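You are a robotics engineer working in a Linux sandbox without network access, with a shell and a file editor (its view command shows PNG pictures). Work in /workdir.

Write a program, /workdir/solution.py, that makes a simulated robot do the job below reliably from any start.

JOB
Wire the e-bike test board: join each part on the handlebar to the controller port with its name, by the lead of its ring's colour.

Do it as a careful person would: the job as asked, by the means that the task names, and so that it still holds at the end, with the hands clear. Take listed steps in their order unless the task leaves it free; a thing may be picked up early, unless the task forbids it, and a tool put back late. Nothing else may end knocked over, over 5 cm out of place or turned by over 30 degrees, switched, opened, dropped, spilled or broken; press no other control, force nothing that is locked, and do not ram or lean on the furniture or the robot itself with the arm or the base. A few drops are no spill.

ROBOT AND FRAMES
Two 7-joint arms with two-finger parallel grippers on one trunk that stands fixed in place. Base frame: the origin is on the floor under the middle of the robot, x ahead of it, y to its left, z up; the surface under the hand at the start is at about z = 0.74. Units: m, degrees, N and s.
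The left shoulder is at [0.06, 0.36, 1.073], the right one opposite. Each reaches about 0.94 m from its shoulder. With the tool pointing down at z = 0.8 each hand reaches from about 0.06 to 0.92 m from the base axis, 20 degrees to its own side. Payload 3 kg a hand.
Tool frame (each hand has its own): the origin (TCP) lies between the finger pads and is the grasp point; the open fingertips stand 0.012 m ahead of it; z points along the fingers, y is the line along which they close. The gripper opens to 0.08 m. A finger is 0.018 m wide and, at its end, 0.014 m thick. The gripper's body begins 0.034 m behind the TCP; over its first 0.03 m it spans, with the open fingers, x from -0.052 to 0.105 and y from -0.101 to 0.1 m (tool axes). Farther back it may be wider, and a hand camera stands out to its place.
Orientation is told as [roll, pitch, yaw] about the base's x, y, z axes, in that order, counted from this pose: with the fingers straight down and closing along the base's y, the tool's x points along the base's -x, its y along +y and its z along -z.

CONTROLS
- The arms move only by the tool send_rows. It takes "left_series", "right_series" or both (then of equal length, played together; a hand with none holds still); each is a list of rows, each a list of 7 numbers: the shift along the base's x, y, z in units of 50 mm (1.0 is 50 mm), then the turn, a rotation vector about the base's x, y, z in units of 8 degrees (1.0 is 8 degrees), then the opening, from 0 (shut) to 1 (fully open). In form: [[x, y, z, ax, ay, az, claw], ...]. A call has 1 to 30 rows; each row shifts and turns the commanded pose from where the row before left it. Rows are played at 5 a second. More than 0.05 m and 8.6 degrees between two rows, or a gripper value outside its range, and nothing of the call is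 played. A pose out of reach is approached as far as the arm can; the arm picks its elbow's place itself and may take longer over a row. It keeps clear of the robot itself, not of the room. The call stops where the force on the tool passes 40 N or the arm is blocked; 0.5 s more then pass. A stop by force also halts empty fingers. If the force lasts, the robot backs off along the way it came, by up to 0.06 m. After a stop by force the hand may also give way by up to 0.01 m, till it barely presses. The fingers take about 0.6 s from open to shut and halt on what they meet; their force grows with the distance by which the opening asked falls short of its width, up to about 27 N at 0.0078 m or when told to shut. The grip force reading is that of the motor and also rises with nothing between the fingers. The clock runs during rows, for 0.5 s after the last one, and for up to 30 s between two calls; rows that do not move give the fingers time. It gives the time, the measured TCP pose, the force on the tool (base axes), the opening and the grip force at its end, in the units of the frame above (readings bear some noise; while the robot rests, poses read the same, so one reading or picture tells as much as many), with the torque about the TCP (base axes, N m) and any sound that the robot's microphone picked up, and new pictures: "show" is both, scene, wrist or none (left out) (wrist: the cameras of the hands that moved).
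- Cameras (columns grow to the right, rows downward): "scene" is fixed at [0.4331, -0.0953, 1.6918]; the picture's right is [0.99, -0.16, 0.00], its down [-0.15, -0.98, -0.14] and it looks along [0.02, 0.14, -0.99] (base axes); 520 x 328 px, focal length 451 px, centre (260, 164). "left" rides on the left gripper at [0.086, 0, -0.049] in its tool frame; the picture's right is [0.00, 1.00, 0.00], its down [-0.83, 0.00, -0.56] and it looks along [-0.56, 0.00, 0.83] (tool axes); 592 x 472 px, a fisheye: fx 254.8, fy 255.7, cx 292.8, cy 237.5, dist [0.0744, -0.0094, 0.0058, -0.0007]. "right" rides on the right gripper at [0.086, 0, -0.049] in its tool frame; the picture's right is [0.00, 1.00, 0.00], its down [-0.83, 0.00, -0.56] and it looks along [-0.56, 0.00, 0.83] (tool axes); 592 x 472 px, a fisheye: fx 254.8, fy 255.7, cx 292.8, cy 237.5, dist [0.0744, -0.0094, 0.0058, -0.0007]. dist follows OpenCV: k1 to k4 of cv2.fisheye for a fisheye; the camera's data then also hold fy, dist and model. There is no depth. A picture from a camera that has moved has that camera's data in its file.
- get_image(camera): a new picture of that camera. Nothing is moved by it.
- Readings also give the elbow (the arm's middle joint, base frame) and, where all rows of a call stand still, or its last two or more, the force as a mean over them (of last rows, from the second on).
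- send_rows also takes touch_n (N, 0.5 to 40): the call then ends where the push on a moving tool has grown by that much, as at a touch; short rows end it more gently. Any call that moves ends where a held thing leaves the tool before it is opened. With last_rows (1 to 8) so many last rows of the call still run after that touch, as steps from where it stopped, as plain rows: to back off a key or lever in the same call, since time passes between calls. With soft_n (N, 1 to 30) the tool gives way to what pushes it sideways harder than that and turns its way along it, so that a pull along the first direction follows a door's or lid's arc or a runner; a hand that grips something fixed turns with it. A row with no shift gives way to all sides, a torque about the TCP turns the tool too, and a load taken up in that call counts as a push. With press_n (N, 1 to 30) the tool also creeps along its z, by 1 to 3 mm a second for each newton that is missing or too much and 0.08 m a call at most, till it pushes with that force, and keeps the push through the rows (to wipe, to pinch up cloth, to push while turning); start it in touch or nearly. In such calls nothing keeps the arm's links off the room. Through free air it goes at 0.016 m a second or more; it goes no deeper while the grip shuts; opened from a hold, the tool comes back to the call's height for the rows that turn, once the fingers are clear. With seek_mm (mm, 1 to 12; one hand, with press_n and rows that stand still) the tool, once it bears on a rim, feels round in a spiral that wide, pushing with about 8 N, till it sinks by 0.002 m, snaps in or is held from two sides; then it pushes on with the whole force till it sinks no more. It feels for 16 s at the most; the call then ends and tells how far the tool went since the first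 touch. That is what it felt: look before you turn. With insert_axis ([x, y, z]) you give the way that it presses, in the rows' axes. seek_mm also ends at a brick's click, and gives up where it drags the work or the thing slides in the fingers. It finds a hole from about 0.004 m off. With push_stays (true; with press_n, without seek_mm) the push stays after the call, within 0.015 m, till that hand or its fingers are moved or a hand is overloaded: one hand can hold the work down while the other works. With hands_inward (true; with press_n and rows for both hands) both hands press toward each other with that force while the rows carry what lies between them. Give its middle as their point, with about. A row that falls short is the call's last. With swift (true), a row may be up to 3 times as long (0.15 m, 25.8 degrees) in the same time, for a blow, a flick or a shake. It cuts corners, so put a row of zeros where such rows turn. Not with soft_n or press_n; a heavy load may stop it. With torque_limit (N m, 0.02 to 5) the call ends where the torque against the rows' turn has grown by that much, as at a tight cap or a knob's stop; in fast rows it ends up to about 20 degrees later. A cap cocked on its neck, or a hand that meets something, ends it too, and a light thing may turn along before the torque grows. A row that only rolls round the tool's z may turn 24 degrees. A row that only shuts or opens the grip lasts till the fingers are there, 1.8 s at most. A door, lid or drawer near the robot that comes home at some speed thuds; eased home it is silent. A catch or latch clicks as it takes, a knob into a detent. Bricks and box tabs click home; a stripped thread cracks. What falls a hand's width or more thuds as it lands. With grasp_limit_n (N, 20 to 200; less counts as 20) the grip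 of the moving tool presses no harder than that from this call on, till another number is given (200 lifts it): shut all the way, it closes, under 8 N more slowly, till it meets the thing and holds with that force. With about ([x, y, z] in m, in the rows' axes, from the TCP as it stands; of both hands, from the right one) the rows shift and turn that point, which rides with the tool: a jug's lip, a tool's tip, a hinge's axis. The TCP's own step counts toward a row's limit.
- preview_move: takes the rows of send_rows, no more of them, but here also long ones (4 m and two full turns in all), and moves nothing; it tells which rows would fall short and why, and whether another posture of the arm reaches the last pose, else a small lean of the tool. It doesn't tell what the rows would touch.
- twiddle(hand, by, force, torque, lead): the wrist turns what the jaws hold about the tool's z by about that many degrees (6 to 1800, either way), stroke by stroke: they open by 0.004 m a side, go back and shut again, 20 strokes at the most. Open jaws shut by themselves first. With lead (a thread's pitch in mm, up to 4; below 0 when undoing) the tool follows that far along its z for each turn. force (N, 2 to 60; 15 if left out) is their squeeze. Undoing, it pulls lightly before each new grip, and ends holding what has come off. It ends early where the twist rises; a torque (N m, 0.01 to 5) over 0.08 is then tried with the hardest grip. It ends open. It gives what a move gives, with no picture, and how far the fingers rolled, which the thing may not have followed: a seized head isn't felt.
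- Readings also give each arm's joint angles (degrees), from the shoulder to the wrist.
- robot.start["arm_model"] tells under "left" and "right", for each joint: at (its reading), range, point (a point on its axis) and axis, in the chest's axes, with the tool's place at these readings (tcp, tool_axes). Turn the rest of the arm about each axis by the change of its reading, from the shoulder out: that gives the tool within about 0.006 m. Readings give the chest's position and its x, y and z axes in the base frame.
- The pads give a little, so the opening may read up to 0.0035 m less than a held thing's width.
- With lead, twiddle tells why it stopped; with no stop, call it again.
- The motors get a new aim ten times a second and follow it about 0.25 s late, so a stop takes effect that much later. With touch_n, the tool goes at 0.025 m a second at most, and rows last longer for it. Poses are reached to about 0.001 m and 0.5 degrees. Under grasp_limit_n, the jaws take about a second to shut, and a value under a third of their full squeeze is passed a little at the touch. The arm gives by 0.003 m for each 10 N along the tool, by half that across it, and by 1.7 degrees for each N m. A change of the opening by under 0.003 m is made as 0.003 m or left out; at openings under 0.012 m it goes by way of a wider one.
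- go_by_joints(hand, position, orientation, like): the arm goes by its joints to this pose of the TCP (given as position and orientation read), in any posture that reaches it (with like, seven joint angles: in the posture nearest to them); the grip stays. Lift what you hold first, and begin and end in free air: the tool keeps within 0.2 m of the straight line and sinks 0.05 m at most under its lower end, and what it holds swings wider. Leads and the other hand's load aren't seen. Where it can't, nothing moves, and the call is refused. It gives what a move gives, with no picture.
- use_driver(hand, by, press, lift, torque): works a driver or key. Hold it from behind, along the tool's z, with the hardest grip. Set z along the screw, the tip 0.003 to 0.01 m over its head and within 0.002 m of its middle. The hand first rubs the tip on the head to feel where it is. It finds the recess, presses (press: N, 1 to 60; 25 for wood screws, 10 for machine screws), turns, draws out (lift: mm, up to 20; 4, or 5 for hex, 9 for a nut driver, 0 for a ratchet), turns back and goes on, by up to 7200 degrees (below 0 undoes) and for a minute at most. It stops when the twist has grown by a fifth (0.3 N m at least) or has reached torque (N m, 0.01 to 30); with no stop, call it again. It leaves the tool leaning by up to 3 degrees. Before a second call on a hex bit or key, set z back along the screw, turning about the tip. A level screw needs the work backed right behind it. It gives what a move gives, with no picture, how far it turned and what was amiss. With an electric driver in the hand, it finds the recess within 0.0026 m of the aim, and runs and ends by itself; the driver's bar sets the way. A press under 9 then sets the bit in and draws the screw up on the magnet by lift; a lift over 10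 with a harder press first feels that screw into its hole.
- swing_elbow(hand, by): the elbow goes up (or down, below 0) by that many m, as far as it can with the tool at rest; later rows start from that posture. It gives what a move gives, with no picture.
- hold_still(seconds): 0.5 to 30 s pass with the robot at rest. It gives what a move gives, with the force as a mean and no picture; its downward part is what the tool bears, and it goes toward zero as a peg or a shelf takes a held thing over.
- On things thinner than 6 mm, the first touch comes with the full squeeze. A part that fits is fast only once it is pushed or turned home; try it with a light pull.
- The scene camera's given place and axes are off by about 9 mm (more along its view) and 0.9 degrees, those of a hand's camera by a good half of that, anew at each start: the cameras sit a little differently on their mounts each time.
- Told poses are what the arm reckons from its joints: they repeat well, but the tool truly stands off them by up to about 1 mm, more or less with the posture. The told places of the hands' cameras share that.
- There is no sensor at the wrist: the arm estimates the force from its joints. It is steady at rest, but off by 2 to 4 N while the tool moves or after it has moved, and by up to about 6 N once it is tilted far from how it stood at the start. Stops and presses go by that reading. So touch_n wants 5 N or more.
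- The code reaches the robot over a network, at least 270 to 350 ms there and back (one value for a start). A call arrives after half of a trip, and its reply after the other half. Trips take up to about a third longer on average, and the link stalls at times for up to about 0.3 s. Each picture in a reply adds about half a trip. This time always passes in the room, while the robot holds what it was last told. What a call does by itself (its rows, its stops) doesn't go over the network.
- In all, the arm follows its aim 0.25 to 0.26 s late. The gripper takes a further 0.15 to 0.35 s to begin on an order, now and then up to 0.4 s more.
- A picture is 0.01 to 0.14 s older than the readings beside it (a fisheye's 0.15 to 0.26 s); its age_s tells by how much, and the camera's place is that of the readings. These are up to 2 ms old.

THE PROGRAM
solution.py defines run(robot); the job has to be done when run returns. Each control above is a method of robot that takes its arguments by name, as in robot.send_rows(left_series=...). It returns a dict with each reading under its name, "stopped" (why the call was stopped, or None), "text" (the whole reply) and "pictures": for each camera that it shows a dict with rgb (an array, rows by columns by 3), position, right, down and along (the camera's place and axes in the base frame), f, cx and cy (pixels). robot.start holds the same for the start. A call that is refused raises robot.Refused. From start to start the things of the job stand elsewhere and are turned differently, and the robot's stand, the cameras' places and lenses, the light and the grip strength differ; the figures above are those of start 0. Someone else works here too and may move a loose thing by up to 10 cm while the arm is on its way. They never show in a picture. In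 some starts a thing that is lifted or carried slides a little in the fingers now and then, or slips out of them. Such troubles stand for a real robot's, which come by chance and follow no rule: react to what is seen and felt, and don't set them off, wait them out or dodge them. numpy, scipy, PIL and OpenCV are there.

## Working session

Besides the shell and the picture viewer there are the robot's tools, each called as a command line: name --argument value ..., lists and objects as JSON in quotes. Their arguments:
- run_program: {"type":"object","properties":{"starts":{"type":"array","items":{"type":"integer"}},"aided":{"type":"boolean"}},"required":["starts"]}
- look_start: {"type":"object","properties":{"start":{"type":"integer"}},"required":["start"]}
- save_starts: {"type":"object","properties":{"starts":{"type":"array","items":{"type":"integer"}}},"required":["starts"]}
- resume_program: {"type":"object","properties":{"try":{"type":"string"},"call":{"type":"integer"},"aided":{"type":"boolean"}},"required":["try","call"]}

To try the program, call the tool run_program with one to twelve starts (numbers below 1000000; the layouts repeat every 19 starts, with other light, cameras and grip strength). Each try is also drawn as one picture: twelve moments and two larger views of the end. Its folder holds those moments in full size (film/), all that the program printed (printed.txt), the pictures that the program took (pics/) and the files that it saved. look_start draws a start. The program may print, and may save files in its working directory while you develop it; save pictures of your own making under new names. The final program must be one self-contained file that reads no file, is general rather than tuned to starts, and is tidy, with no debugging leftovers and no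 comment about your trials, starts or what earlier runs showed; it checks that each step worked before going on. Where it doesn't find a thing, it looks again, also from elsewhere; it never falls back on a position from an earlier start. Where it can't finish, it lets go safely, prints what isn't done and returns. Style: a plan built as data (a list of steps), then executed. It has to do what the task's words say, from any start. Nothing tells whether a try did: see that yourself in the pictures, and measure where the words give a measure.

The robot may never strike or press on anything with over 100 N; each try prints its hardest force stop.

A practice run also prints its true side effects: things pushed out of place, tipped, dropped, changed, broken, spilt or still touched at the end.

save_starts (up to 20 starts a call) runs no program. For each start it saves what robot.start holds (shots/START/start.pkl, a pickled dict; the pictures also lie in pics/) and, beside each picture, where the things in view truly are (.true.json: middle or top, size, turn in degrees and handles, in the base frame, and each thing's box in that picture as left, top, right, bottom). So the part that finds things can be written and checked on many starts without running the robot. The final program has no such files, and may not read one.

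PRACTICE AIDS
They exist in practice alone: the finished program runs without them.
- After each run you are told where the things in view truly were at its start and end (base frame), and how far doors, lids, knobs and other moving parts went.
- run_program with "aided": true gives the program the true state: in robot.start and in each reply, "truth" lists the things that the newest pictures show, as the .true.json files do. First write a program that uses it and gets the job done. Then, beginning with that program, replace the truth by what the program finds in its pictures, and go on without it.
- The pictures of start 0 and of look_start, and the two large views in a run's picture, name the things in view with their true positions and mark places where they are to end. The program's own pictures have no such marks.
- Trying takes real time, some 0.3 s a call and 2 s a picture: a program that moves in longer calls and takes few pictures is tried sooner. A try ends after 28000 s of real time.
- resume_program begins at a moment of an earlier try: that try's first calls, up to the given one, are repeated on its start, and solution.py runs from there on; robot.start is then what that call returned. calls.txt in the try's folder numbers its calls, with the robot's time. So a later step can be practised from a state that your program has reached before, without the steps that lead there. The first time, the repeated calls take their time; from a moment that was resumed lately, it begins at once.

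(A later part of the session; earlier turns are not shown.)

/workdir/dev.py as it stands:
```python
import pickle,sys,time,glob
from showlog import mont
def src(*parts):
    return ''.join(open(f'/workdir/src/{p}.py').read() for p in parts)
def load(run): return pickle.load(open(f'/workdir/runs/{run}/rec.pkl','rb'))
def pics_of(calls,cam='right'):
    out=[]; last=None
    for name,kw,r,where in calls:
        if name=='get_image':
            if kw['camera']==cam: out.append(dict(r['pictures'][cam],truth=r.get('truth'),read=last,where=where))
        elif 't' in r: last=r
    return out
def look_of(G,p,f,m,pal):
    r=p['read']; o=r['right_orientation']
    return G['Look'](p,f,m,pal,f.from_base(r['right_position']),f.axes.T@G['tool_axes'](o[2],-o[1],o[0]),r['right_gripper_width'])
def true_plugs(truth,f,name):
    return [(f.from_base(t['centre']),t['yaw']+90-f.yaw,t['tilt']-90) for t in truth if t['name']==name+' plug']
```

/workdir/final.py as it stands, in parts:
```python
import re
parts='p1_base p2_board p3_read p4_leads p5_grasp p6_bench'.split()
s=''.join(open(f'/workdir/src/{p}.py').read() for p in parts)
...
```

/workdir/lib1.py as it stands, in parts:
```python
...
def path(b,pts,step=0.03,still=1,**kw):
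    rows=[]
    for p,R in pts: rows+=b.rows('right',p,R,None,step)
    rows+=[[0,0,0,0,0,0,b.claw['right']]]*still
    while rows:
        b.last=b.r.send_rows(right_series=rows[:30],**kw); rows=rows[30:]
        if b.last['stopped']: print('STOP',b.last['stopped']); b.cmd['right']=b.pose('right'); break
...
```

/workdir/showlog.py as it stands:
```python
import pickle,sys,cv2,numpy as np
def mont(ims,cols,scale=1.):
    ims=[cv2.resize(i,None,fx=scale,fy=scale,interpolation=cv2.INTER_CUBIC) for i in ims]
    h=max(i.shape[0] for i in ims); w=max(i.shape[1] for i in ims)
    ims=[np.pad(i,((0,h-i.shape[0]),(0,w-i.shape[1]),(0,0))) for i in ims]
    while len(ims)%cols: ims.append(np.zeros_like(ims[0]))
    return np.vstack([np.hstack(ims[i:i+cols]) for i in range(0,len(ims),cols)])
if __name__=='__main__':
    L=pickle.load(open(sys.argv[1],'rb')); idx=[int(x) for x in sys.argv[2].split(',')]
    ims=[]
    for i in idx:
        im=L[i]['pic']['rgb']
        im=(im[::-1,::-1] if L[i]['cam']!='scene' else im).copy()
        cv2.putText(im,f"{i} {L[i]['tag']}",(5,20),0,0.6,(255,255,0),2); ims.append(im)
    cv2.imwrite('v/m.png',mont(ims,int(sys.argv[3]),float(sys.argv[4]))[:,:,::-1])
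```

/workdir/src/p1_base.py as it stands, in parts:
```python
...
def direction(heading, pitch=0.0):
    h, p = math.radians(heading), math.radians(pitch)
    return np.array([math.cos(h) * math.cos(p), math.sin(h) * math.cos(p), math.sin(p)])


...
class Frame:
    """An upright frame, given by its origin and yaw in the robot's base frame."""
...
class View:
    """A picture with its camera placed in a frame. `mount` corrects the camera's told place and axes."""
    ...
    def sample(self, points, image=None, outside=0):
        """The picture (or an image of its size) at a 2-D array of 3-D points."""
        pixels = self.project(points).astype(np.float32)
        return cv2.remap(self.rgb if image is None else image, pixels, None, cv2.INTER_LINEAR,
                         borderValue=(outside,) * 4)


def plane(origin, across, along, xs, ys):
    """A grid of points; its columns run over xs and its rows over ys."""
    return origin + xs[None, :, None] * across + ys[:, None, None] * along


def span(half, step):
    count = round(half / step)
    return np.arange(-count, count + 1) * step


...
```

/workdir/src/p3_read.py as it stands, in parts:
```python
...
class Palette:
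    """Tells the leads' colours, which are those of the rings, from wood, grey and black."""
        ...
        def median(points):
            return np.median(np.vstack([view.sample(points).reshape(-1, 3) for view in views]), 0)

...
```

```bash
cd /workdir; cat src/p5_grasp.py; cat src/p2_board.py
```

```text
# ----------------------------------------------------------------------------------------------- grasps

TABLE_FRONT, TABLE_LEFT = -0.215, -0.245
CABLE_THICKNESS = 0.005
FIXTURES = ([((-0.243, -0.006, -0.01), (0.243, 0.11, 0.012)),       # base plate
             ((-0.105, 0.0, 0.0), (0.105, 0.05, 0.066)),            # controller
             ((-0.24, 0.062, 0.08), (0.24, 0.09, 0.11)),            # handlebar
             ((-0.22, 0.068, 0.11), (0.27, 0.11, 0.172))]           # what stands on the parts
            + [((u - 0.01, 0.06, 0.0), (u + 0.01, 0.09, 0.115)) for u in (-0.135, 0.135)]
            + [((u - 0.029, 0.052, 0.075), (u + 0.029, 0.1, 0.162)) for u in RINGS[:, 0]])
HAND_BOXES = [((-0.024, -0.104, -0.06), (0.024, 0.1, -0.034)),      # palm
              ((-0.03, -0.104, -0.1), (0.03, 0.1, -0.06)),
              ((-0.052, -0.018, -0.084), (-0.03, 0.018, -0.046)),   # boss in front
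              ((0.03, -0.02, -0.085), (0.112, 0.02, -0.064)),       # camera
              ((0.08, -0.02, -0.064), (0.102, 0.02, -0.051)),
              ((-0.055, -0.055, -0.2), (0.055, 0.055, -0.1))]       # wrist


def box_surface(boxes, step=0.009):
    """Points spread over the faces of boxes."""
    points = []
    for low, high in boxes:
        ticks = [np.linspace(a, b, math.ceil((b - a) / step) + 1) for a, b in zip(low, high)]
        grid = np.stack(np.meshgrid(*ticks), -1).reshape(-1, 3)
        points.append(grid[((grid == low) | (grid == high)).any(1)])
    return np.vstack(points)


def box_distance(points, boxes):
    """Each point's distance to the nearest box; below zero inside one."""
    nearest = np.full(len(points), np.inf)
    for low, high in boxes:
        beyond = np.maximum(low - points, points - high)
        nearest = np.minimum(nearest, np.linalg.norm(beyond.clip(0), axis=1) + beyond.max(1).clip(None, 0))
    return nearest


HAND_POINTS = box_surface(HAND_BOXES[:-1]), box_surface(HAND_BOXES[-1:], 0.03)


def hand_fits(pose, opening, fixtures):
    """Whether the hand keeps off the table and the fixtures in this pose and while it comes down to it."""
    axes = tool_axes(*pose[3:])
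    body = pose[:3] + np.vstack(HAND_POINTS) @ axes.T
    fingers = pose[:3] + box_surface(finger_boxes(opening)) @ axes.T
    over_table = (body[:, 1] > TABLE_FRONT - 0.01) & (body[:, 0] > TABLE_LEFT - 0.01)
    if (body[over_table, 2] < 0.012).any():
        return False
    columns = [((*low[:2], -1.0), high) for low, high in fixtures]
    body = body[(body[:, 1] > -0.05) & (body[:, 2] < 0.18)]
    return (box_distance(body, columns) > 0.003).all() and (box_distance(fingers, columns) > 0.0005).all()


@dataclass
class Grasp:
    plug: Plug
    pose: np.ndarray
    opening: float
    cost: float
    square: bool


@dataclass
class Scene:
    """What a survey showed: for each lead its cloud of points and its loose plugs."""
    clouds: list
    plugs: list
    fixtures: list = field(default_factory=lambda: list(FIXTURES))

    def without(self, leads):
        return Scene([cloud[:0] if lead in leads else cloud for lead, cloud in enumerate(self.clouds)],
                     [[] if lead in leads else plugs for lead, plugs in enumerate(self.plugs)], self.fixtures)

    def is_right_end(self, plug):
        others = [other for other in self.plugs[plug.lead] if other is not plug]
        return plug.centre[0] > others[0].centre[0] if others else abs(wrap(plug.heading)) < 90

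    def clutter(self, plug):
        """Points of the other plugs and of the other cables round a plug."""
        solids = [other.surface() for plugs in self.plugs for other in plugs if other is not plug]
        cables = [cloud for lead, cloud in enumerate(self.clouds) if lead != plug.lead]
        return [points[np.linalg.norm(points - plug.centre, axis=1) < 0.16]
                for points in (np.vstack(solids + [np.zeros((0, 3))]), np.vstack(cables))]


def crowding(pose, opening, solids, cables):
    """The cost of what lies where the hand comes down: up to 4 for a cable that may be caught, 10 for a plug."""
    flat = tool_axes(pose[3], 0.0)
    sin = math.sin(math.radians(pose[4]))

    def under(points, centre, half_length, half_width, floor):
        local = (points - pose[:3]) @ flat
        return ((abs(local[:, 0] - centre) < half_length) & (abs(local[:, 1]) < half_width) & (points[:, 2] > floor)).sum()

    tips = pose[2] - tip_depth(pose[4])
    floor = tips + 0.003 if tips > CABLE_THICKNESS else -1.0
    cost = 10.0 * min(1.0, under(solids, -0.012 * sin, 0.0095, opening / 2 + 0.014, -1.0) / 3)
    cost += min(2.0, 0.02 * under(cables, -0.012 * sin, 0.0095, opening / 2 + 0.014, floor))
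    cost += min(2.0, 0.1 * under(cables, -0.012 * sin, 0.0095, opening / 2 + 0.002, floor))
    cost += 0.002 * under(cables, 0.04 * sin, 0.03, 0.1, pose[2] + 0.025)
    return cost + 0.002 * under(cables, 0.09, 0.04, 0.02, pose[2] + 0.05 - 0.1 * sin)


def tip_depth(lean):
    """How far the lowest edge of the fingertips is below the TCP."""
    return 0.012 * math.cos(math.radians(lean)) + 0.009 * abs(math.sin(math.radians(lean)))


def grasp_pose(plug, heading, lean, ahead=0.0, aside=0.0, above=0.0012):
    """The tool pose whose fingertips end just above the underside of the plug."""
    centre = plug.centre + ahead * plug.axis + aside * direction(plug.heading + 90)
    underside = max(centre[2] - BODY_RADIUS, 0.0) if centre[2] > -0.01 else centre[2] - BODY_RADIUS
    return np.r_[centre[:2], underside + tip_depth(lean) + above, heading, lean]


def best_grasp(grasps, scene, arm):
    """The cheapest of some grasps that the arm reaches and the hand has room for."""
    for grasp in sorted(grasps, key=lambda g: g.cost):
        grasp.pose[3] = arm.nearest_heading(grasp.pose)
        if arm.reaches(grasp.pose) and hand_fits(grasp.pose, grasp.opening, scene.fixtures):
            return grasp
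    return None


def square_grasp(plug, tilt, scene, arm):
    """A grasp across the plug's body that leaves its pin free, with the hand leaning by `tilt` against it."""
    clutter, grasps = scene.clutter(plug), []
    for ahead in (-0.006, -0.009, -0.012, -0.004):
        for opening, aside in ((0.022, 0.0), (0.018, 0.0), (0.02, 0.0015), (0.02, -0.0015)):
            pose = grasp_pose(plug, plug.heading, tilt + plug.pitch, ahead, aside)
            cost = crowding(pose, opening, *clutter) + 60 * abs(ahead + 0.006) + 50 * (0.022 - opening + abs(aside))
            grasps.append(Grasp(plug, pose, opening, cost, square=True))
    return best_grasp(grasps, scene, arm)


def any_grasp(plug, scene, arm):
    """A grasp from any side, maybe above a neighbouring cable, good enough for moving the plug to a better place."""
    clutter, grasps, surface = scene.clutter(plug), [], plug.surface(cable=0.02)
    skews = (0, 20, -20, 35, -35, 48, -48, 60, -60)
    postures = [(lean, 0.0012) for lean in (-20, 0, 15, 28)] + [(0, CABLE_THICKNESS + 0.0007)]
    offsets = ((0, 0), (0.005, 0), (-0.005, 0), (0, 0.003), (0, -0.003))
    for skew, flip, (lean, above), (ahead, aside) in itertools.product(skews, (0, 180), postures, offsets):
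        pose = grasp_pose(plug, plug.heading + skew + flip, lean, ahead, aside, above)
        shift = 0.008 * math.sin(math.radians(lean))
        pose[:3] -= shift * direction(pose[3])
        local = (surface - pose[:3]) @ tool_axes(pose[3], 0.0)
        opening = 2 * abs(local[abs(local[:, 0] + shift) < 0.0115, 1]).max() + 0.005
        cost = (crowding(pose, opening, *clutter) + (skew / 45) ** 2 + abs(lean - 10) / 60 + flip / 900
                + 60 * abs(ahead) + 100 * abs(aside) + 50 * above)
        if opening < FULL_OPENING:
            grasps.append(Grasp(plug, pose, opening, cost, square=False))
    return best_grasp(grasps, scene, arm)


def choose_grasp(scene, lead, tilt, arm):
    """The best way to take a loose plug of a lead: rather the right one than the left, and rather squarely."""
    grasps = []
    for plug in scene.plugs[lead]:
        options = [square_grasp(plug, tilt, scene, arm)]
        if options[0] is None or options[0].cost > 1.5:
            options.append(any_grasp(plug, scene, arm))
        for grasp in filter(None, options):
            grasp.cost += (0.0 if grasp.square else 1.2) + (0.0 if scene.is_right_end(plug) else 5.0)
            grasps.append(grasp)
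    return min(grasps, key=lambda grasp: grasp.cost, default=None)


@dataclass
class Hold:
    """How a plug sits in the fingers: how far its centre is ahead of and below the TCP, and the hand's lean on it."""
    lead: int
    ahead: float
    below: float
    tilt: float

    @classmethod
    def of(cls, plug, pose):
        offset = plug.centre - pose[:3]
        return cls(plug.lead, offset @ direction(pose[3], plug.pitch), offset @ direction(pose[3], plug.pitch - 90),
                   pose[4] - plug.pitch)

    def offset(self, heading, pitch):
        return self.ahead * direction(heading, pitch) + self.below * direction(heading, pitch - 90)

    def plug(self, pose):
        """Where the plug is when the tool has this pose."""
        pitch = pose[4] - self.tilt
        return Plug(self.lead, pose[:3] + self.offset(pose[3], pitch), pose[3], pitch)

    def pose(self, centre, heading):
        """The tool pose that puts the plug there, level."""
        return np.r_[centre - self.offset(heading, 0.0), heading, self.tilt]

    def seen(self, view, palette, pose):
        """The hold as the hand camera shows it while the plug faces the board; None where it is not made out.

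        Down the plug's middle line there are three edges: the tops of its body, of its black boot and of its cable.
        """
        plug, heights = self.plug(pose), span(0.026, 0.0002)
        rear = plug.centre - BODY_HALF * plug.axis
        chroma = palette.chroma(view.sample(plane(rear, U, Z, span(0.0012, 0.0004), heights)).mean(1), self.lead)
        slope = ndimage.gaussian_filter1d(chroma, 2, order=1)
        slope /= ndimage.maximum_filter1d(chroma, 15) + 0.12 * chroma.max() + 1e-6
        lift, pitch = np.meshgrid(span(0.009, 0.0001), np.radians(np.arange(-14, 28, 0.5)))
        _, behind, above = (view.position - rear) * (1, -1, 1)

        def edge(ahead, radius):
            n = BODY_HALF + ahead * np.cos(pitch) - radius * np.sin(pitch)
            z = lift + ahead * np.sin(pitch) + radius * np.cos(pitch)
            return np.interp(above + (z - above) * behind / (behind + n), heights, slope)

        match = edge(-BODY_HALF, 0.0045) - edge(BODY_HALF, BODY_RADIUS) - 0.5 * edge(-BODY_HALF - BOOT_LENGTH, 0.0024)
        best = np.unravel_index(match.argmax(), match.shape)
        if match[best] < 0.16:
            return None
        return Hold.of(Plug(self.lead, plug.centre + lift[best] * Z, plug.heading, math.degrees(pitch[best])), pose)


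# ------------------------------------------------------------------------------------------------ board

def locate_board(picture):
    """The board's rough frame from the scene camera: a pale controller with five dark parts behind it."""
    view, step = View(picture, Frame()), 0.005
    xs, ys = np.arange(0.1, 1.15, step), np.arange(-0.65, 0.65, step)
    typical = np.median(view.rgb.max(2))
    low, high = (view.sample(plane((TABLE_HEIGHT + z) * Z, U, N, xs, ys), outside=90).astype(np.float32) + 1
                 for z in (0.066, 0.121))
    pale = ramp(low[..., 2] / low.max(2), 0.7, 0.8) * ramp(low.max(2) / typical, 0.4, 1.4)
    dark = ramp(high.max(2) / typical, 0.8, 0.5)
    x, y = np.meshgrid(span(0.26, step), span(0.26, step))

    def contrast(image, inside, outside):
        return cv2.filter2D(image, -1, (inside / inside.sum() - outside / outside.sum()).astype(np.float32))

    found = []
    for yaw in range(-135, 45, 3):
        cos, sin, _ = direction(yaw)
        u, n = x * cos + y * sin, y * cos - x * sin
        top = (abs(u) < 0.103) & (abs(n - 0.025) < 0.023)
        rim = (abs(u) < 0.16) & (abs(n + 0.006) < 0.054) & ((abs(u) > 0.112) | (n < -0.025))
        parts = (abs(u) < 0.22) & (abs((u + 0.0475) % 0.095 - 0.0475) < 0.027) & (abs(n - 0.073) < 0.019)
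        beside = (abs(u) < 0.22) & (abs(abs(n - 0.06) - 0.09) < 0.02)
        _, score, _, (column, row) = cv2.minMaxLoc(contrast(pale, top, rim) + contrast(dark, parts, beside))
        found.append((score, xs[column], ys[row], yaw))
    score, x, y, yaw = max(found)
    return Frame((x, y, TABLE_HEIGHT), yaw) if score > 1.15 else None


def find_mark(view, index, reach):
    """The pixel of a port (a dark dot) or a ring (a coloured circle) within `reach` of its expected place."""
    is_ring, step = index >= len(PORTS), 0.0004
    size = 0.014 if is_ring else 0.006
    offsets = span(size + reach, step)
    patch = view.sample(plane(MARKS[index], U, Z, offsets, offsets)).astype(np.float32)
    radius = np.hypot(*np.meshgrid(span(size, step), span(size, step)))
    if is_ring:
        image, model = np.ptp(patch, axis=2), ramp(abs(radius - 0.0095), 0.0035, 0.0005)
    else:
        image, model = patch.mean(2), ramp(radius, 0.0018, 0.0044)
    scores = cv2.matchTemplate(image, model.astype(np.float32), cv2.TM_CCOEFF_NORMED)
    _, best, _, (column, row) = cv2.minMaxLoc(scores)
    if best < 0.75 or not (0 < row < len(scores) - 1 and 0 < column < len(scores) - 1):
        return None
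    shift = [(at - len(scores) // 2 + 0.5 * (a - c) / min(a - 2 * b + c, -1e-9)) * step
             for at, (a, b, c) in ((column, scores[row, column - 1:column + 2]), (row, scores[row - 1:row + 2, column]))]
    return view.project(MARKS[index] + shift[0] * U + shift[1] * Z)


def calibrate(pictures, frame, mount, marks, reach):
    """Fit the board's frame and the hand camera's mount to the marks seen. Also gives the number that agree."""
    sightings = []
    for picture in pictures:
        view = View(picture, frame, mount)
        seen = {index: find_mark(view, index, reach) for index in marks}
        seen = {index: pixel for index, pixel in seen.items() if pixel is not None}
        if seen:
            sightings.append((picture, MARKS[list(seen)], np.array(list(seen.values()))))
    if not sightings:
        return frame, mount, 0

    def misses(x):
        board = Frame(x[:3], math.degrees(x[3]))
        return np.vstack([View(picture, board, x[4:]).project(points) - pixels for picture, points, pixels in sightings])

    def residuals(x):
        return np.r_[misses(x).ravel(), x[4:7] / 0.02, x[7:] / 0.03]

    x = np.r_[frame.origin, math.radians(frame.yaw), mount]
    for loss in ("soft_l1", "cauchy"):
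        x = optimize.least_squares(residuals, x, loss=loss, f_scale=0.5, x_scale=0.01).x
    agreeing = int((np.linalg.norm(misses(x), axis=1) < 1.0).sum())
    return Frame(x[:3], math.degrees(x[3])), x[4:], agreeing
```

```bash
cd /workdir; ls runs | tail -45; cat runs/047_start218/printed.txt; ls shots | wc -l; ls shots | tr '\n' ' '; df -h . | tail -1
```

```text
042_start106
042_start111
042_start113
042_start2
042_start3
042_start4
042_start5
042_start6
042_start7
042_start8
042_start98
043_start1
043_start106
043_start111
043_start3
043_start4
043_start5
043_start7
043_start98
044_start5
045_start106
046_start200
046_start201
046_start202
046_start203
046_start204
046_start205
046_start206
046_start207
046_start208
046_start209
046_start210
046_start211
047_start212
047_start213
047_start214
047_start215
047_start216
047_start217
047_start218
047_start219
047_start221
047_start233
047_start234
047_start236
Setback with the green lead (take): no plug of it lies where the hand can take it.
Setback with the orange lead (take): no plug of it lies where the hand can take it.
Setback with the orange lead (take): no plug of it lies where the hand can take it.
Setback with the orange lead (take): no plug of it lies where the hand can take it.
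Setback with the orange lead (take): no plug of it lies where the hand can take it.
Setback with the orange lead (take): no plug of it lies where the hand can take it.
Setback with the orange lead (take): no plug of it lies where the hand can take it.
Setback with the red lead (take): no plug of it lies where the hand can take it.
Setback with the red lead (take): no plug of it lies where the hand can take it.
Setback with the red lead (take): no plug of it lies where the hand can take it.
Setback with the red lead (take): no plug of it lies where the hand can take it.
Setback with the red lead (take): no plug of it lies where the hand can take it.
Setback with the red lead (take): no plug of it lies where the hand can take it.
Not done: the leads orange, red.
real s 2052 cpu 104 sim 1191.2
19
0 1 10 11 12 13 14 15 16 17 18 2 3 4 5 6 7 8 9 /dev/vda        252G  8.5G   73G  11% /
```

```bash
cd /workdir; cat > mkset.py <<'E'
# extracts a compact set (reading pictures + first/mid surveys + hover + hold pictures) for each start
from dev import *
import numpy as np, os
os.makedirs('cset',exist_ok=True)
latest={}
for p in sorted(glob.glob('runs/0[3-9][0-9]_start*')):
    b=os.path.basename(p)
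    if b[:3] in ('039','046','047') or int(b[:3])>47: latest[b]=b
for run in latest:
    if os.path.exists(f'cset/{run}.pkl'): continue
    try: st,calls,notes=load(run)
    except Exception as e: print(run,e); continue
    allp=pics_of(calls)
    sc=[n for n in notes if n[1]=='scene']
    if not sc: continue
    d=dict(read=[p for p in allp if 'read_names' in p['where']],surveys=[],hovers=[],holds=[])
    for k in sorted({0,len(sc)//3,2*len(sc)//3,len(sc)-1}):
        n=sc[k]; d['surveys'].append((n[0],n[3],n[4],pics_of(calls[:n[0]])[-3:]))
    for n in notes:
        if n[1]=='hover': d['hovers'].append((n,pics_of(calls[:n[0]])[-1]))
        if n[1]=='hold': d['holds'].append((n,pics_of(calls[:n[0]])[-1]))
    pickle.dump(d,open(f'cset/{run}.pkl','wb'))
E
python mkset.py; du -sh cset; ls cset | wc -l
cat > ex1.py <<'E'
from dev import *
import numpy as np, os
G={}; exec(src('p1_base','p2_board','p3_read','p4_leads','p5_grasp'),G); globals().update({k:v for k,v in G.items() if k[:2]!='__'})
names=['orange','yellow','green','blue','red']
def I(v): return '('+','.join(f'{x:3.0f}' for x in v)+')'
for fn in sorted(glob.glob('cset/*.pkl')):
    d=pickle.load(open(fn,'rb')); i,fr,m,ps=d['surveys'][0]; f=Frame(*fr)
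    pal=Palette([View(p,f,m) for p in d['read']])
    out=[]
    v=View(ps[1],f,m)
    wood=np.median(v.sample(plane(-0.1*N+0.1*U,U,N,span(0.15,0.003),span(0.08,0.003))).reshape(-1,3),0)
    for nm in ('orange','yellow','red'):
        px=[]
        for p in ps:
            v=View(p,f,m)
            for c,h,pi in true_plugs(p['truth'],f,nm):
                px.append(v.sample((c+span(0.01,0.002)[:,None]*direction(h))[None])[0])
        out.append(I(np.median(np.vstack(px),0)))
    print(fn[5:-4].replace('start',''),I(pal.white),I(pal.wood),I(wood),*out)
E
python ex1.py
```

```text
992M	cset
32
039_102 (117,105, 93) (149,115, 73) (167,129, 86) (238,150, 72) (238,214, 60) (202, 64, 51)
039_106 (100, 88, 77) (124, 92, 56) (137,106, 68) (244,128, 54) (240,192, 43) (204, 63, 52)
039_109 ( 85, 77, 68) (106, 81, 49) (106, 83, 53) (207,106, 40) (212,174, 36) (189, 63, 54)
039_110 ( 82, 73, 63) (109, 83, 50) (115, 89, 56) (200,102, 34) (196,157, 28) (160, 51, 41)
039_111 ( 93, 82, 72) (114, 83, 51) (118, 89, 57) (216,113, 44) (201,158, 31) (168, 43, 35)
039_113 ( 94, 81, 71) (114, 84, 50) (124, 92, 58) (222,114, 44) (217,169, 30) (181, 47, 37)
039_98 (121,109, 98) (155,121, 79) (173,135, 90) (255,160, 67) (255,236, 46) (236, 68, 55)
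039_99 (115,102, 89) (145,110, 69) (157,120, 78) (255,149, 67) (232,186, 41) (201, 54, 43)
046_200 (119,102, 87) (156,117, 73) (171,128, 82) (255,151, 73) (254,214, 48) (242, 80, 66)
046_201 (114,101, 89) (134,102, 64) (144,110, 71) (240,123, 48) (232,190, 48) (219, 70, 58)
046_202 ( 98, 88, 77) (117, 91, 60) (137,109, 71) (236,136, 54) (237,196, 38) (216, 82, 70)
046_203 ( 96, 90, 79) (122, 98, 60) (140,111, 71) (228,130, 55) (224,197, 55) (202, 74, 62)
046_204 ( 95, 89, 80) (114, 92, 59) (121, 98, 65) (210,113, 44) (217,186, 42) (190, 62, 54)
046_205 ( 98, 85, 74) (128, 96, 59) (149,113, 73) (243,126, 45) (248,200, 41) (204, 72, 62)
046_206 ( 86, 82, 73) (111, 90, 56) (113, 93, 61) (200,113, 46) (192,164, 34) (160, 48, 40)
046_207 ( 89, 86, 75) (106, 85, 52) (115, 94, 59) (220,118, 46) (222,190, 46) (201, 73, 61)
046_208 (117,107, 96) (146,115, 73) (159,127, 84) (249,154, 68) (244,220, 69) (223, 68, 56)
046_209 (119,111, 95) (148,117, 72) (166,133, 85) (255,158, 74) (246,215, 53) (230, 76, 61)
046_210 ( 94, 86, 75) (120, 93, 55) (134,104, 66) (224,124, 49) (219,182, 42) (188, 64, 52)
046_211 ( 91, 85, 78) (108, 84, 53) (123,100, 67) (207,109, 37) (218,181, 34) (182, 56, 47)
047_212 (101, 92, 84) (128,101, 66) (143,113, 76) (232,143, 71) (219,192, 49) (194, 56, 46)
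047_213 ( 95, 87, 77) (113, 88, 55) (122, 96, 62) (206,109, 42) (200,166, 36) (162, 44, 35)
047_214 ( 98, 86, 74) (122, 91, 55) (140,107, 68) (234,124, 46) (231,192, 46) (203, 60, 50)
047_215 ( 87, 77, 68) (104, 78, 46) (118, 92, 58) (194, 94, 30) (210,169, 32) (182, 56, 46)
047_216 (115,102, 94) (142,109, 70) (150,114, 77) (251,128, 52) (249,202, 39) (220, 62, 52)
047_217 ( 96, 90, 81) (124, 97, 60) (140,112, 73) (228,128, 54) (233,196, 39) (195, 69, 57)
047_218 (193,170,149) (240,181,113) (252,213,140) (255,250, 94) (255,255, 94) (255,140,118)
047_219 ( 96, 84, 69) (127, 97, 57) (146,111, 68) (254,135, 52) (236,184, 36) (213, 59, 46)
047_221 ( 95, 84, 73) (109, 82, 54) (132,101, 66) (220,118, 44) (216,174, 34) (194, 62, 52)
047_233 ( 87, 82, 73) (103, 83, 51) (117, 96, 62) (210,116, 40) (213,179, 40) (182, 58, 48)
047_234 ( 81, 73, 64) (102, 77, 46) (114, 88, 56) (188, 94, 32) (203,165, 34) (181, 66, 56)
047_236 (109,102, 91) (130,103, 65) (142,114, 75) (236,133, 62) (239,208, 44) (220, 74, 62)
```

```bash
cd /workdir; cat > ex2.py <<'E'
from dev import *
import numpy as np, cv2
d=pickle.load(open('cset/047_start218.pkl','rb'))
ps=d['surveys'][0][3]
ims=[p['rgb'][::-1,::-1] for p in ps]+[d['read'][1]['rgb'][::-1,::-1]]
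cv2.imwrite('v/m.png',mont(ims,2,1.3)[:,:,::-1])
st,calls,notes=load('047_start218')
for k,p in st['pictures'].items(): print(k,np.median(p['rgb'].reshape(-1,3),0),(p['rgb'].max(2)==255).mean())
st,calls,notes=load('047_start219')
for k,p in st['pictures'].items(): print(k,np.median(p['rgb'].reshape(-1,3),0),(p['rgb'].max(2)==255).mean())
E
python ex2.py
```

```text
scene [94. 83. 61.] 0.003904784240150094
right [249. 221. 169.] 0.3267256928538708
left [131. 111.  80.] 0.00012167888227210261
scene [100.  83.  57.] 0.0007387429643527204
right [128. 112.  85.] 0.0003364063215758131
left [94. 82. 58.] 0.0
```

View /workdir/v/m.png

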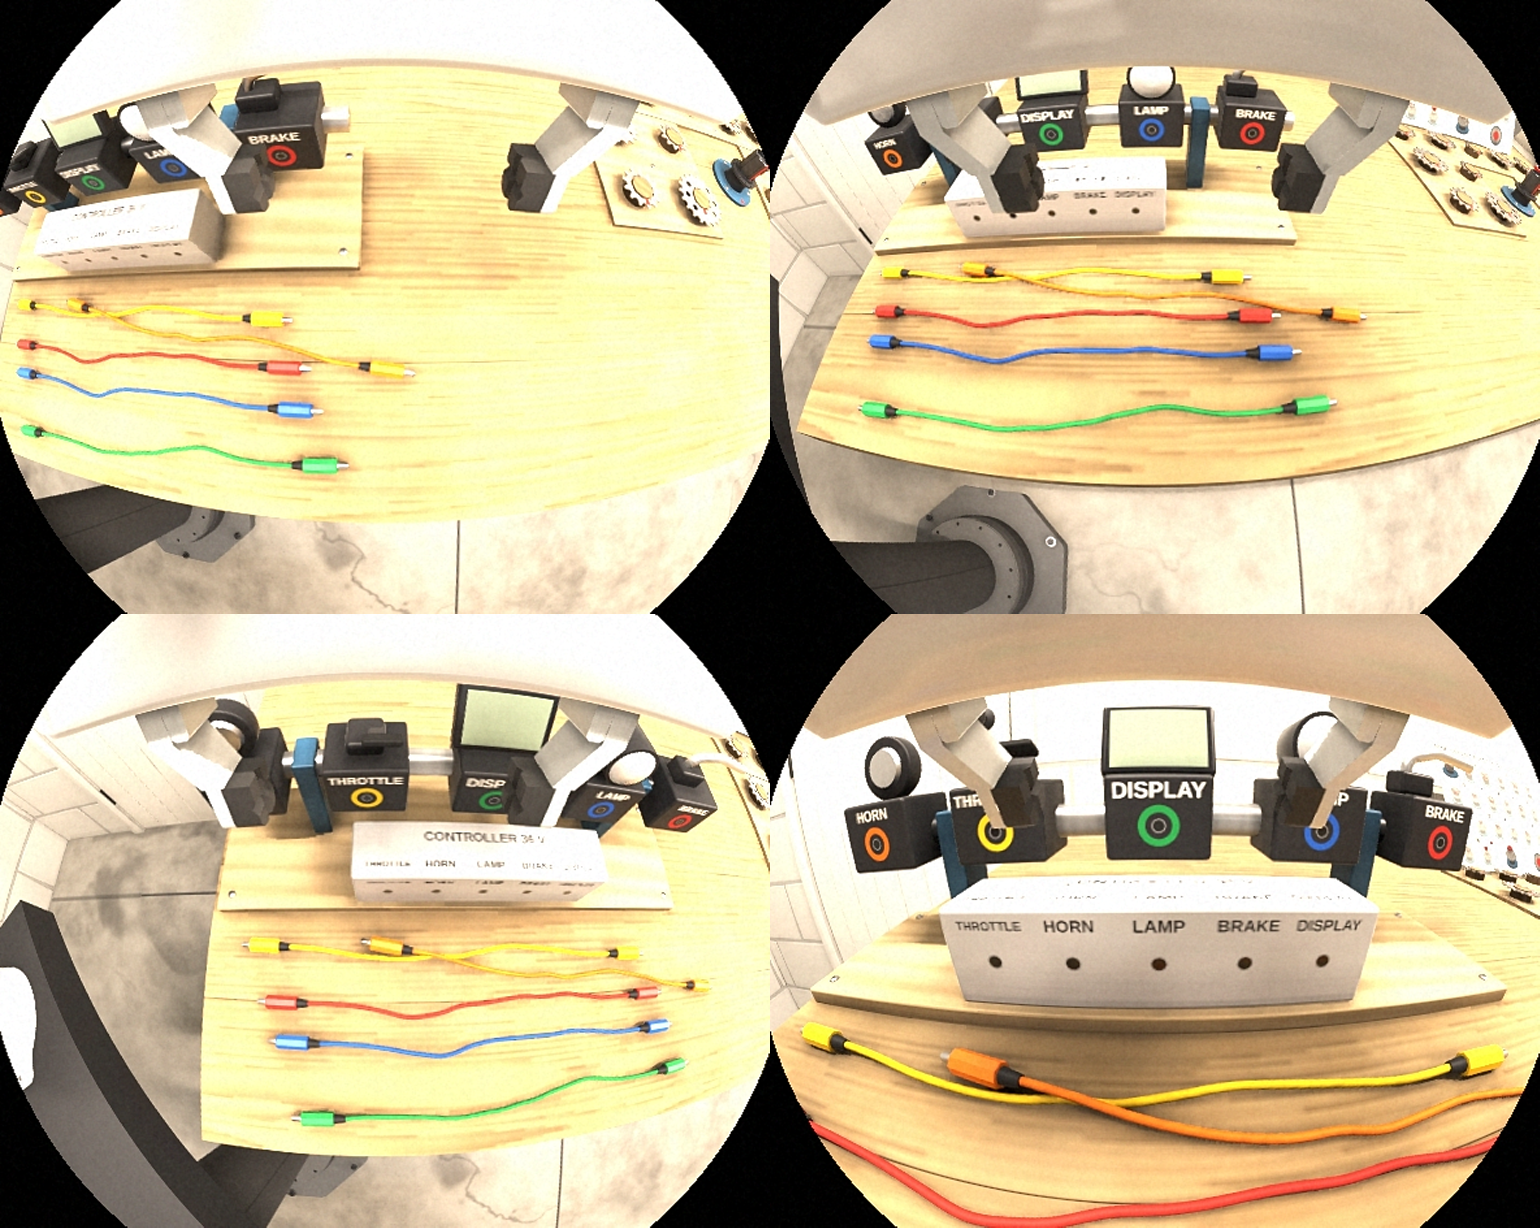

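save_starts --starts '[300,301,302,303,304,305,306,307,308,309,310,311,312,313,314,315,316,317,318,319]'

```text
shots/300: start.pkl, pics/000_scene.true.json, pics/000_right.true.json, pics/000_left.true.json
shots/301: start.pkl, pics/000_scene.true.json, pics/000_right.true.json, pics/000_left.true.json
shots/302: start.pkl, pics/000_scene.true.json, pics/000_right.true.json, pics/000_left.true.json
shots/303: start.pkl, pics/000_scene.true.json, pics/000_right.true.json, pics/000_left.true.json
shots/304: start.pkl, pics/000_scene.true.json, pics/000_right.true.json, pics/000_left.true.json
shots/305: start.pkl, pics/000_scene.true.json, pics/000_right.true.json, pics/000_left.true.json
shots/306: start.pkl, pics/000_scene.true.json, pics/000_right.true.json, pics/000_left.true.json
shots/307: start.pkl, pics/000_scene.true.json, pics/000_right.true.json, pics/000_left.true.json
shots/308: start.pkl, pics/000_scene.true.json, pics/000_right.true.json, pics/000_left.true.json
shots/309: start.pkl, pics/000_scene.true.json, pics/000_right.true.json, pics/000_left.true.json
shots/310: start.pkl, pics/000_scene.true.json, pics/000_right.true.json, pics/000_left.true.json
shots/311: start.pkl, pics/000_scene.true.json, pics/000_right.true.json, pics/000_left.true.json
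shots/312: start.pkl, pics/000_scene.true.json, pics/000_right.true.json, pics/000_left.true.json
shots/313: start.pkl, pics/000_scene.true.json, pics/000_right.true.json, pics/000_left.true.json
shots/314: start.pkl, pics/000_scene.true.json, pics/000_right.true.json, pics/000_left.true.json
shots/315: start.pkl, pics/000_scene.true.json, pics/000_right.true.json, pics/000_left.true.json
shots/316: start.pkl, pics/000_scene.true.json, pics/000_right.true.json, pics/000_left.true.json
shots/317: start.pkl, pics/000_scene.true.json, pics/000_right.true.json, pics/000_left.true.json
shots/318: start.pkl, pics/000_scene.true.json, pics/000_right.true.json, pics/000_left.true.json
shots/319: start.pkl, pics/000_scene.true.json, pics/000_right.true.json, pics/000_left.true.json
```

```bash
cd /workdir; cat > ex3.py <<'E'
import pickle,glob,numpy as np,sys,cv2,os
lo=int(sys.argv[1]); hi=int(sys.argv[2])
for s in sorted(int(os.path.basename(p)) for p in glob.glob('shots/*')):
    if not lo<=s<=hi: continue
    st=pickle.load(open(f'shots/{s}/start.pkl','rb')); o=[]
    for k in ('scene','right','left'):
        im=st['pictures'][k]['rgb']; h,w=im.shape[:2]
        c=im[h//5:4*h//5,w//4:3*w//4]
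        g=c.mean(2).astype(np.float32)
        noise=np.median(abs(g-cv2.medianBlur(g,3)))
        sharp=np.percentile(abs(cv2.Laplacian(g,-1)),99.5)/g.mean()
        o.append('%3d %3d %3d c%.2f n%.1f s%.2f'%(*np.median(c.reshape(-1,3),0),(c.max(2)==255).mean(),noise,sharp))
    print(s,' | '.join(o))
E
python ex3.py 0 400
```

```text
0 132 109  70 c0.00 n1.3 s3.33 | 160 131  90 c0.00 n0.7 s0.27 | 144 117  78 c0.00 n1.0 s0.63
1  96  76  54 c0.00 n0.7 s1.88 | 139 113  79 c0.00 n0.3 s0.27 | 129 108  74 c0.00 n0.7 s0.40
2 113  98  74 c0.00 n1.3 s1.09 | 136 107  72 c0.00 n0.7 s0.88 | 136 109  73 c0.00 n1.0 s0.67
3 106  95  67 c0.00 n1.3 s3.28 | 137 114  78 c0.00 n0.7 s0.74 | 118  93  61 c0.00 n0.7 s0.67
4 121 107  73 c0.00 n1.0 s1.98 | 116 103  73 c0.00 n1.0 s0.92 | 120 101  67 c0.00 n0.3 s0.37
5 110  91  66 c0.02 n1.3 s3.72 | 156 133  95 c0.00 n0.7 s0.36 | 119  94  64 c0.00 n0.7 s0.67
6 138 109  79 c0.00 n1.0 s1.97 | 140 115  85 c0.00 n0.7 s0.64 | 121  96  64 c0.00 n0.3 s0.67
7 117 100  71 c0.00 n0.7 s1.12 | 118 103  76 c0.00 n1.0 s0.87 | 118  99  70 c0.00 n1.0 s0.77
8 109  92  63 c0.00 n1.0 s1.05 | 162 134  93 c0.00 n1.3 s0.79 | 170 137  91 c0.01 n0.7 s0.97
9 106  85  57 c0.00 n1.0 s2.05 | 182 149 102 c0.00 n0.3 s0.47 | 135 115  78 c0.00 n0.7 s0.52
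10 152 121  87 c0.07 n1.0 s1.52 | 144 126  92 c0.00 n0.3 s0.32 | 152 123  89 c0.00 n0.7 s0.85
11  99  88  68 c0.00 n1.3 s3.90 | 147 134 108 c0.00 n0.7 s0.50 | 124 110  82 c0.00 n0.3 s0.45
12 118 101  70 c0.00 n1.0 s2.62 | 138 125  90 c0.00 n0.3 s0.31 | 142 114  79 c0.00 n0.7 s0.65
13  85  72  52 c0.00 n0.7 s1.95 | 140 117  83 c0.00 n1.0 s0.57 | 134 106  69 c0.00 n0.7 s0.76
14 135 110  77 c0.00 n0.7 s0.96 | 154 126  88 c0.00 n0.7 s0.53 | 116  94  63 c0.00 n0.7 s0.36
15 110  93  70 c0.00 n1.0 s1.80 | 131 110  83 c0.00 n0.7 s0.37 | 127 103  73 c0.00 n0.7 s0.55
16  93  74  46 c0.00 n1.3 s2.64 | 153 133  90 c0.00 n1.0 s0.35 | 170 134  88 c0.01 n0.7 s0.61
17 115  99  70 c0.00 n1.0 s1.07 | 157 133  96 c0.00 n0.7 s0.44 | 125 109  79 c0.00 n0.7 s0.48
18 116 101  72 c0.00 n1.0 s1.59 | 139 117  84 c0.00 n0.7 s0.53 | 136 115  82 c0.00 n0.7 s0.64
300 120 100  73 c0.00 n0.7 s1.49 | 132 111  80 c0.00 n0.7 s0.35 | 119  99  67 c0.00 n0.3 s0.32
301  86  77  57 c0.00 n1.0 s2.34 | 142 114  83 c0.00 n0.3 s0.53 | 143 115  79 c0.00 n0.7 s0.36
302  93  81  58 c0.00 n1.0 s1.85 | 129 108  77 c0.00 n0.3 s0.46 | 135 109  74 c0.00 n1.0 s0.49
303 120 100  69 c0.01 n1.0 s2.90 | 140 119  85 c0.00 n1.3 s0.94 | 132 110  76 c0.00 n0.7 s0.49
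304 118 105  75 c0.00 n1.0 s2.25 | 133 112  79 c0.00 n1.3 s0.94 | 109  89  58 c0.00 n0.3 s0.45
305 118 101  73 c0.00 n1.0 s2.85 | 153 123  89 c0.00 n0.7 s0.74 | 114  92  62 c0.00 n0.7 s0.64
306  95  86  62 c0.00 n0.7 s1.54 | 130 112  85 c0.00 n0.7 s0.48 | 123 105  76 c0.00 n0.3 s0.53
307 130 110  77 c0.00 n1.7 s1.67 | 132 123  91 c0.00 n0.7 s1.06 | 117  96  64 c0.00 n0.7 s1.04
308 116 101  71 c0.00 n0.7 s1.30 | 158 142 100 c0.00 n0.7 s0.59 | 164 134  91 c0.00 n1.0 s0.78
309 135 122  93 c0.00 n1.0 s2.61 | 138 114  77 c0.00 n0.7 s0.58 | 113  99  70 c0.00 n0.3 s0.47
310 130 105  70 c0.00 n1.0 s2.21 | 126 103  67 c0.00 n0.7 s0.82 | 134 111  73 c0.00 n1.0 s0.66
311 101  85  61 c0.00 n1.3 s3.33 | 132 117  87 c0.00 n0.7 s1.08 | 104  90  68 c0.00 n0.7 s0.35
312 120 108  77 c0.01 n1.0 s1.36 | 132 113  81 c0.00 n0.3 s0.63 | 123 105  73 c0.00 n0.7 s0.33
313 112  96  71 c0.06 n1.3 s2.83 | 133 118  92 c0.00 n0.3 s0.46 | 141 117  87 c0.00 n0.7 s0.67
314 106  92  65 c0.00 n1.3 s1.96 | 126 106  78 c0.00 n0.3 s0.34 | 111  96  70 c0.00 n0.7 s0.59
315  91  78  57 c0.00 n0.7 s2.33 | 146 119  89 c0.00 n0.3 s0.55 | 150 122  89 c0.00 n0.3 s0.57
316 113  92  60 c0.00 n1.0 s2.55 | 137 119  82 c0.00 n0.3 s0.40 | 133 112  76 c0.00 n0.7 s0.59
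317  86  76  55 c0.00 n0.7 s1.13 | 129 104  74 c0.00 n0.7 s0.38 | 137 109  74 c0.00 n0.3 s0.34
318  88  76  55 c0.00 n0.7 s2.85 | 123 103  70 c0.00 n0.7 s0.58 | 122  97  62 c0.00 n0.7 s0.55
319 125 101  69 c0.00 n1.3 s1.39 | 142 123  86 c0.00 n1.0 s1.01 | 145 118  82 c0.00 n0.7 s0.59
```

save_starts --starts '[320,321,322,323,324,325,326,327,328,329,330,331,332,333,334,335,336,337,338,339]'

```text
shots/320: start.pkl, pics/000_scene.true.json, pics/000_right.true.json, pics/000_left.true.json
shots/321: start.pkl, pics/000_scene.true.json, pics/000_right.true.json, pics/000_left.true.json
shots/322: start.pkl, pics/000_scene.true.json, pics/000_right.true.json, pics/000_left.true.json
shots/323: start.pkl, pics/000_scene.true.json, pics/000_right.true.json, pics/000_left.true.json
shots/324: start.pkl, pics/000_scene.true.json, pics/000_right.true.json, pics/000_left.true.json
shots/325: start.pkl, pics/000_scene.true.json, pics/000_right.true.json, pics/000_left.true.json
shots/326: start.pkl, pics/000_scene.true.json, pics/000_right.true.json, pics/000_left.true.json
shots/327: start.pkl, pics/000_scene.true.json, pics/000_right.true.json, pics/000_left.true.json
shots/328: start.pkl, pics/000_scene.true.json, pics/000_right.true.json, pics/000_left.true.json
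shots/329: start.pkl, pics/000_scene.true.json, pics/000_right.true.json, pics/000_left.true.json
shots/330: start.pkl, pics/000_scene.true.json, pics/000_right.true.json, pics/000_left.true.json
shots/331: start.pkl, pics/000_scene.true.json, pics/000_right.true.json, pics/000_left.true.json
shots/332: start.pkl, pics/000_scene.true.json, pics/000_right.true.json, pics/000_left.true.json
shots/333: start.pkl, pics/000_scene.true.json, pics/000_right.true.json, pics/000_left.true.json
shots/334: start.pkl, pics/000_scene.true.json, pics/000_right.true.json, pics/000_left.true.json
shots/335: start.pkl, pics/000_scene.true.json, pics/000_right.true.json, pics/000_left.true.json
shots/336: start.pkl, pics/000_scene.true.json, pics/000_right.true.json, pics/000_left.true.json
shots/337: start.pkl, pics/000_scene.true.json, pics/000_right.true.json, pics/000_left.true.json
shots/338: start.pkl, pics/000_scene.true.json, pics/000_right.true.json, pics/000_left.true.json
shots/339: start.pkl, pics/000_scene.true.json, pics/000_right.true.json, pics/000_left.true.json
```

save_starts --starts '[340,341,342,343,344,345,346,347,348,349,350,351,352,353,354,355,356,357,358,359]'

```text
shots/340: start.pkl, pics/000_scene.true.json, pics/000_right.true.json, pics/000_left.true.json
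shots/341: start.pkl, pics/000_scene.true.json, pics/000_right.true.json, pics/000_left.true.json
shots/342: start.pkl, pics/000_scene.true.json, pics/000_right.true.json, pics/000_left.true.json
shots/343: start.pkl, pics/000_scene.true.json, pics/000_right.true.json, pics/000_left.true.json
shots/344: start.pkl, pics/000_scene.true.json, pics/000_right.true.json, pics/000_left.true.json
shots/345: start.pkl, pics/000_scene.true.json, pics/000_right.true.json, pics/000_left.true.json
shots/346: start.pkl, pics/000_scene.true.json, pics/000_right.true.json, pics/000_left.true.json
shots/347: start.pkl, pics/000_scene.true.json, pics/000_right.true.json, pics/000_left.true.json
shots/348: start.pkl, pics/000_scene.true.json, pics/000_right.true.json, pics/000_left.true.json
shots/349: start.pkl, pics/000_scene.true.json, pics/000_right.true.json, pics/000_left.true.json
shots/350: start.pkl, pics/000_scene.true.json, pics/000_right.true.json, pics/000_left.true.json
shots/351: start.pkl, pics/000_scene.true.json, pics/000_right.true.json, pics/000_left.true.json
shots/352: start.pkl, pics/000_scene.true.json, pics/000_right.true.json, pics/000_left.true.json
shots/353: start.pkl, pics/000_scene.true.json, pics/000_right.true.json, pics/000_left.true.json
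shots/354: start.pkl, pics/000_scene.true.json, pics/000_right.true.json, pics/000_left.true.json
shots/355: start.pkl, pics/000_scene.true.json, pics/000_right.true.json, pics/000_left.true.json
shots/356: start.pkl, pics/000_scene.true.json, pics/000_right.true.json, pics/000_left.true.json
shots/357: start.pkl, pics/000_scene.true.json, pics/000_right.true.json, pics/000_left.true.json
shots/358: start.pkl, pics/000_scene.true.json, pics/000_right.true.json, pics/000_left.true.json
shots/359: start.pkl, pics/000_scene.true.json, pics/000_right.true.json, pics/000_left.true.json
```

save_starts --starts '[218,237,256,275,294,370,389,408,427,446,465,484,503,522,541,560,579,598,617,636]'

```text
shots/218: start.pkl, pics/000_scene.true.json, pics/000_right.true.json, pics/000_left.true.json
shots/237: start.pkl, pics/000_scene.true.json, pics/000_right.true.json, pics/000_left.true.json
shots/256: start.pkl, pics/000_scene.true.json, pics/000_right.true.json, pics/000_left.true.json
shots/275: start.pkl, pics/000_scene.true.json, pics/000_right.true.json, pics/000_left.true.json
shots/294: start.pkl, pics/000_scene.true.json, pics/000_right.true.json, pics/000_left.true.json
shots/370: start.pkl, pics/000_scene.true.json, pics/000_right.true.json, pics/000_left.true.json
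shots/389: start.pkl, pics/000_scene.true.json, pics/000_right.true.json, pics/000_left.true.json
shots/408: start.pkl, pics/000_scene.true.json, pics/000_right.true.json, pics/000_left.true.json
shots/427: start.pkl, pics/000_scene.true.json, pics/000_right.true.json, pics/000_left.true.json
shots/446: start.pkl, pics/000_scene.true.json, pics/000_right.true.json, pics/000_left.true.json
shots/465: start.pkl, pics/000_scene.true.json, pics/000_right.true.json, pics/000_left.true.json
shots/484: start.pkl, pics/000_scene.true.json, pics/000_right.true.json, pics/000_left.true.json
shots/503: start.pkl, pics/000_scene.true.json, pics/000_right.true.json, pics/000_left.true.json
shots/522: start.pkl, pics/000_scene.true.json, pics/000_right.true.json, pics/000_left.true.json
shots/541: start.pkl, pics/000_scene.true.json, pics/000_right.true.json, pics/000_left.true.json
shots/560: start.pkl, pics/000_scene.true.json, pics/000_right.true.json, pics/000_left.true.json
shots/579: start.pkl, pics/000_scene.true.json, pics/000_right.true.json, pics/000_left.true.json
shots/598: start.pkl, pics/000_scene.true.json, pics/000_right.true.json, pics/000_left.true.json
shots/617: start.pkl, pics/000_scene.true.json, pics/000_right.true.json, pics/000_left.true.json
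shots/636: start.pkl, pics/000_scene.true.json, pics/000_right.true.json, pics/000_left.true.json
```

```bash
cd /workdir; cat > ex4.py <<'E'
import pickle,glob,numpy as np,sys,cv2,os
from showlog import mont
rows=[]
for s in sorted(int(os.path.basename(p)) for p in glob.glob('shots/*')):
    st=pickle.load(open(f'shots/{s}/start.pkl','rb')); o=[]
    for k in ('scene','right','left'):
        im=st['pictures'][k]['rgb']; h,w=im.shape[:2]
        o.append(np.median(im[h//5:4*h//5,w//4:3*w//4,1]))
    rows.append([s]+o)
r=np.array(rows,int)
for L in range(19): print(L,' '.join(f'{s}:{b}' for s,a,b,c in r if s%19==L))
print('scene',np.sort(r[:,1])[[0,1,2,3,-4,-3,-2,-1]],'left',np.sort(r[:,3])[[0,1,2,3,-4,-3,-2,-1]])
ims=[pickle.load(open(f'shots/{s}/start.pkl','rb'))['pictures']['right']['rgb'][::-1,::-1] for s in (218,9,237,256,275,294)]
cv2.imwrite('v/m.png',mont(ims,3,0.7)[:,:,::-1])
E
python ex4.py
```

```text
0 0:131 304:112 323:108 342:138
1 1:113 305:123 324:131 343:156
2 2:107 306:112 325:121 344:120
3 3:114 307:123 326:125 345:111
4 4:103 308:142 327:115 346:128
5 5:133 309:114 328:141 347:125
6 6:115 310:103 329:117 348:138
7 7:103 311:117 330:140 349:139
8 8:134 312:113 331:126 350:123
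9 9:149 218:238 237:130 256:121 275:125 294:128 313:118 332:151 351:95 370:142 389:118 408:111 427:113 446:129 465:101 484:134 503:125 522:132 541:129 560:142 579:118 598:110 617:110 636:111
10 10:126 314:106 333:118 352:114
11 11:134 315:119 334:161 353:122
12 12:125 316:119 335:110 354:121
13 13:117 317:104 336:105 355:112
14 14:126 318:103 337:132 356:122
15 15:110 300:111 319:123 338:135 357:100
16 16:133 301:114 320:106 339:118 358:154
17 17:133 302:108 321:128 340:136 359:124
18 18:117 303:119 322:108 341:113
scene [ 67  69  72  74 118 121 122 128] left [ 75  87  88  89 134 134 134 137]
```

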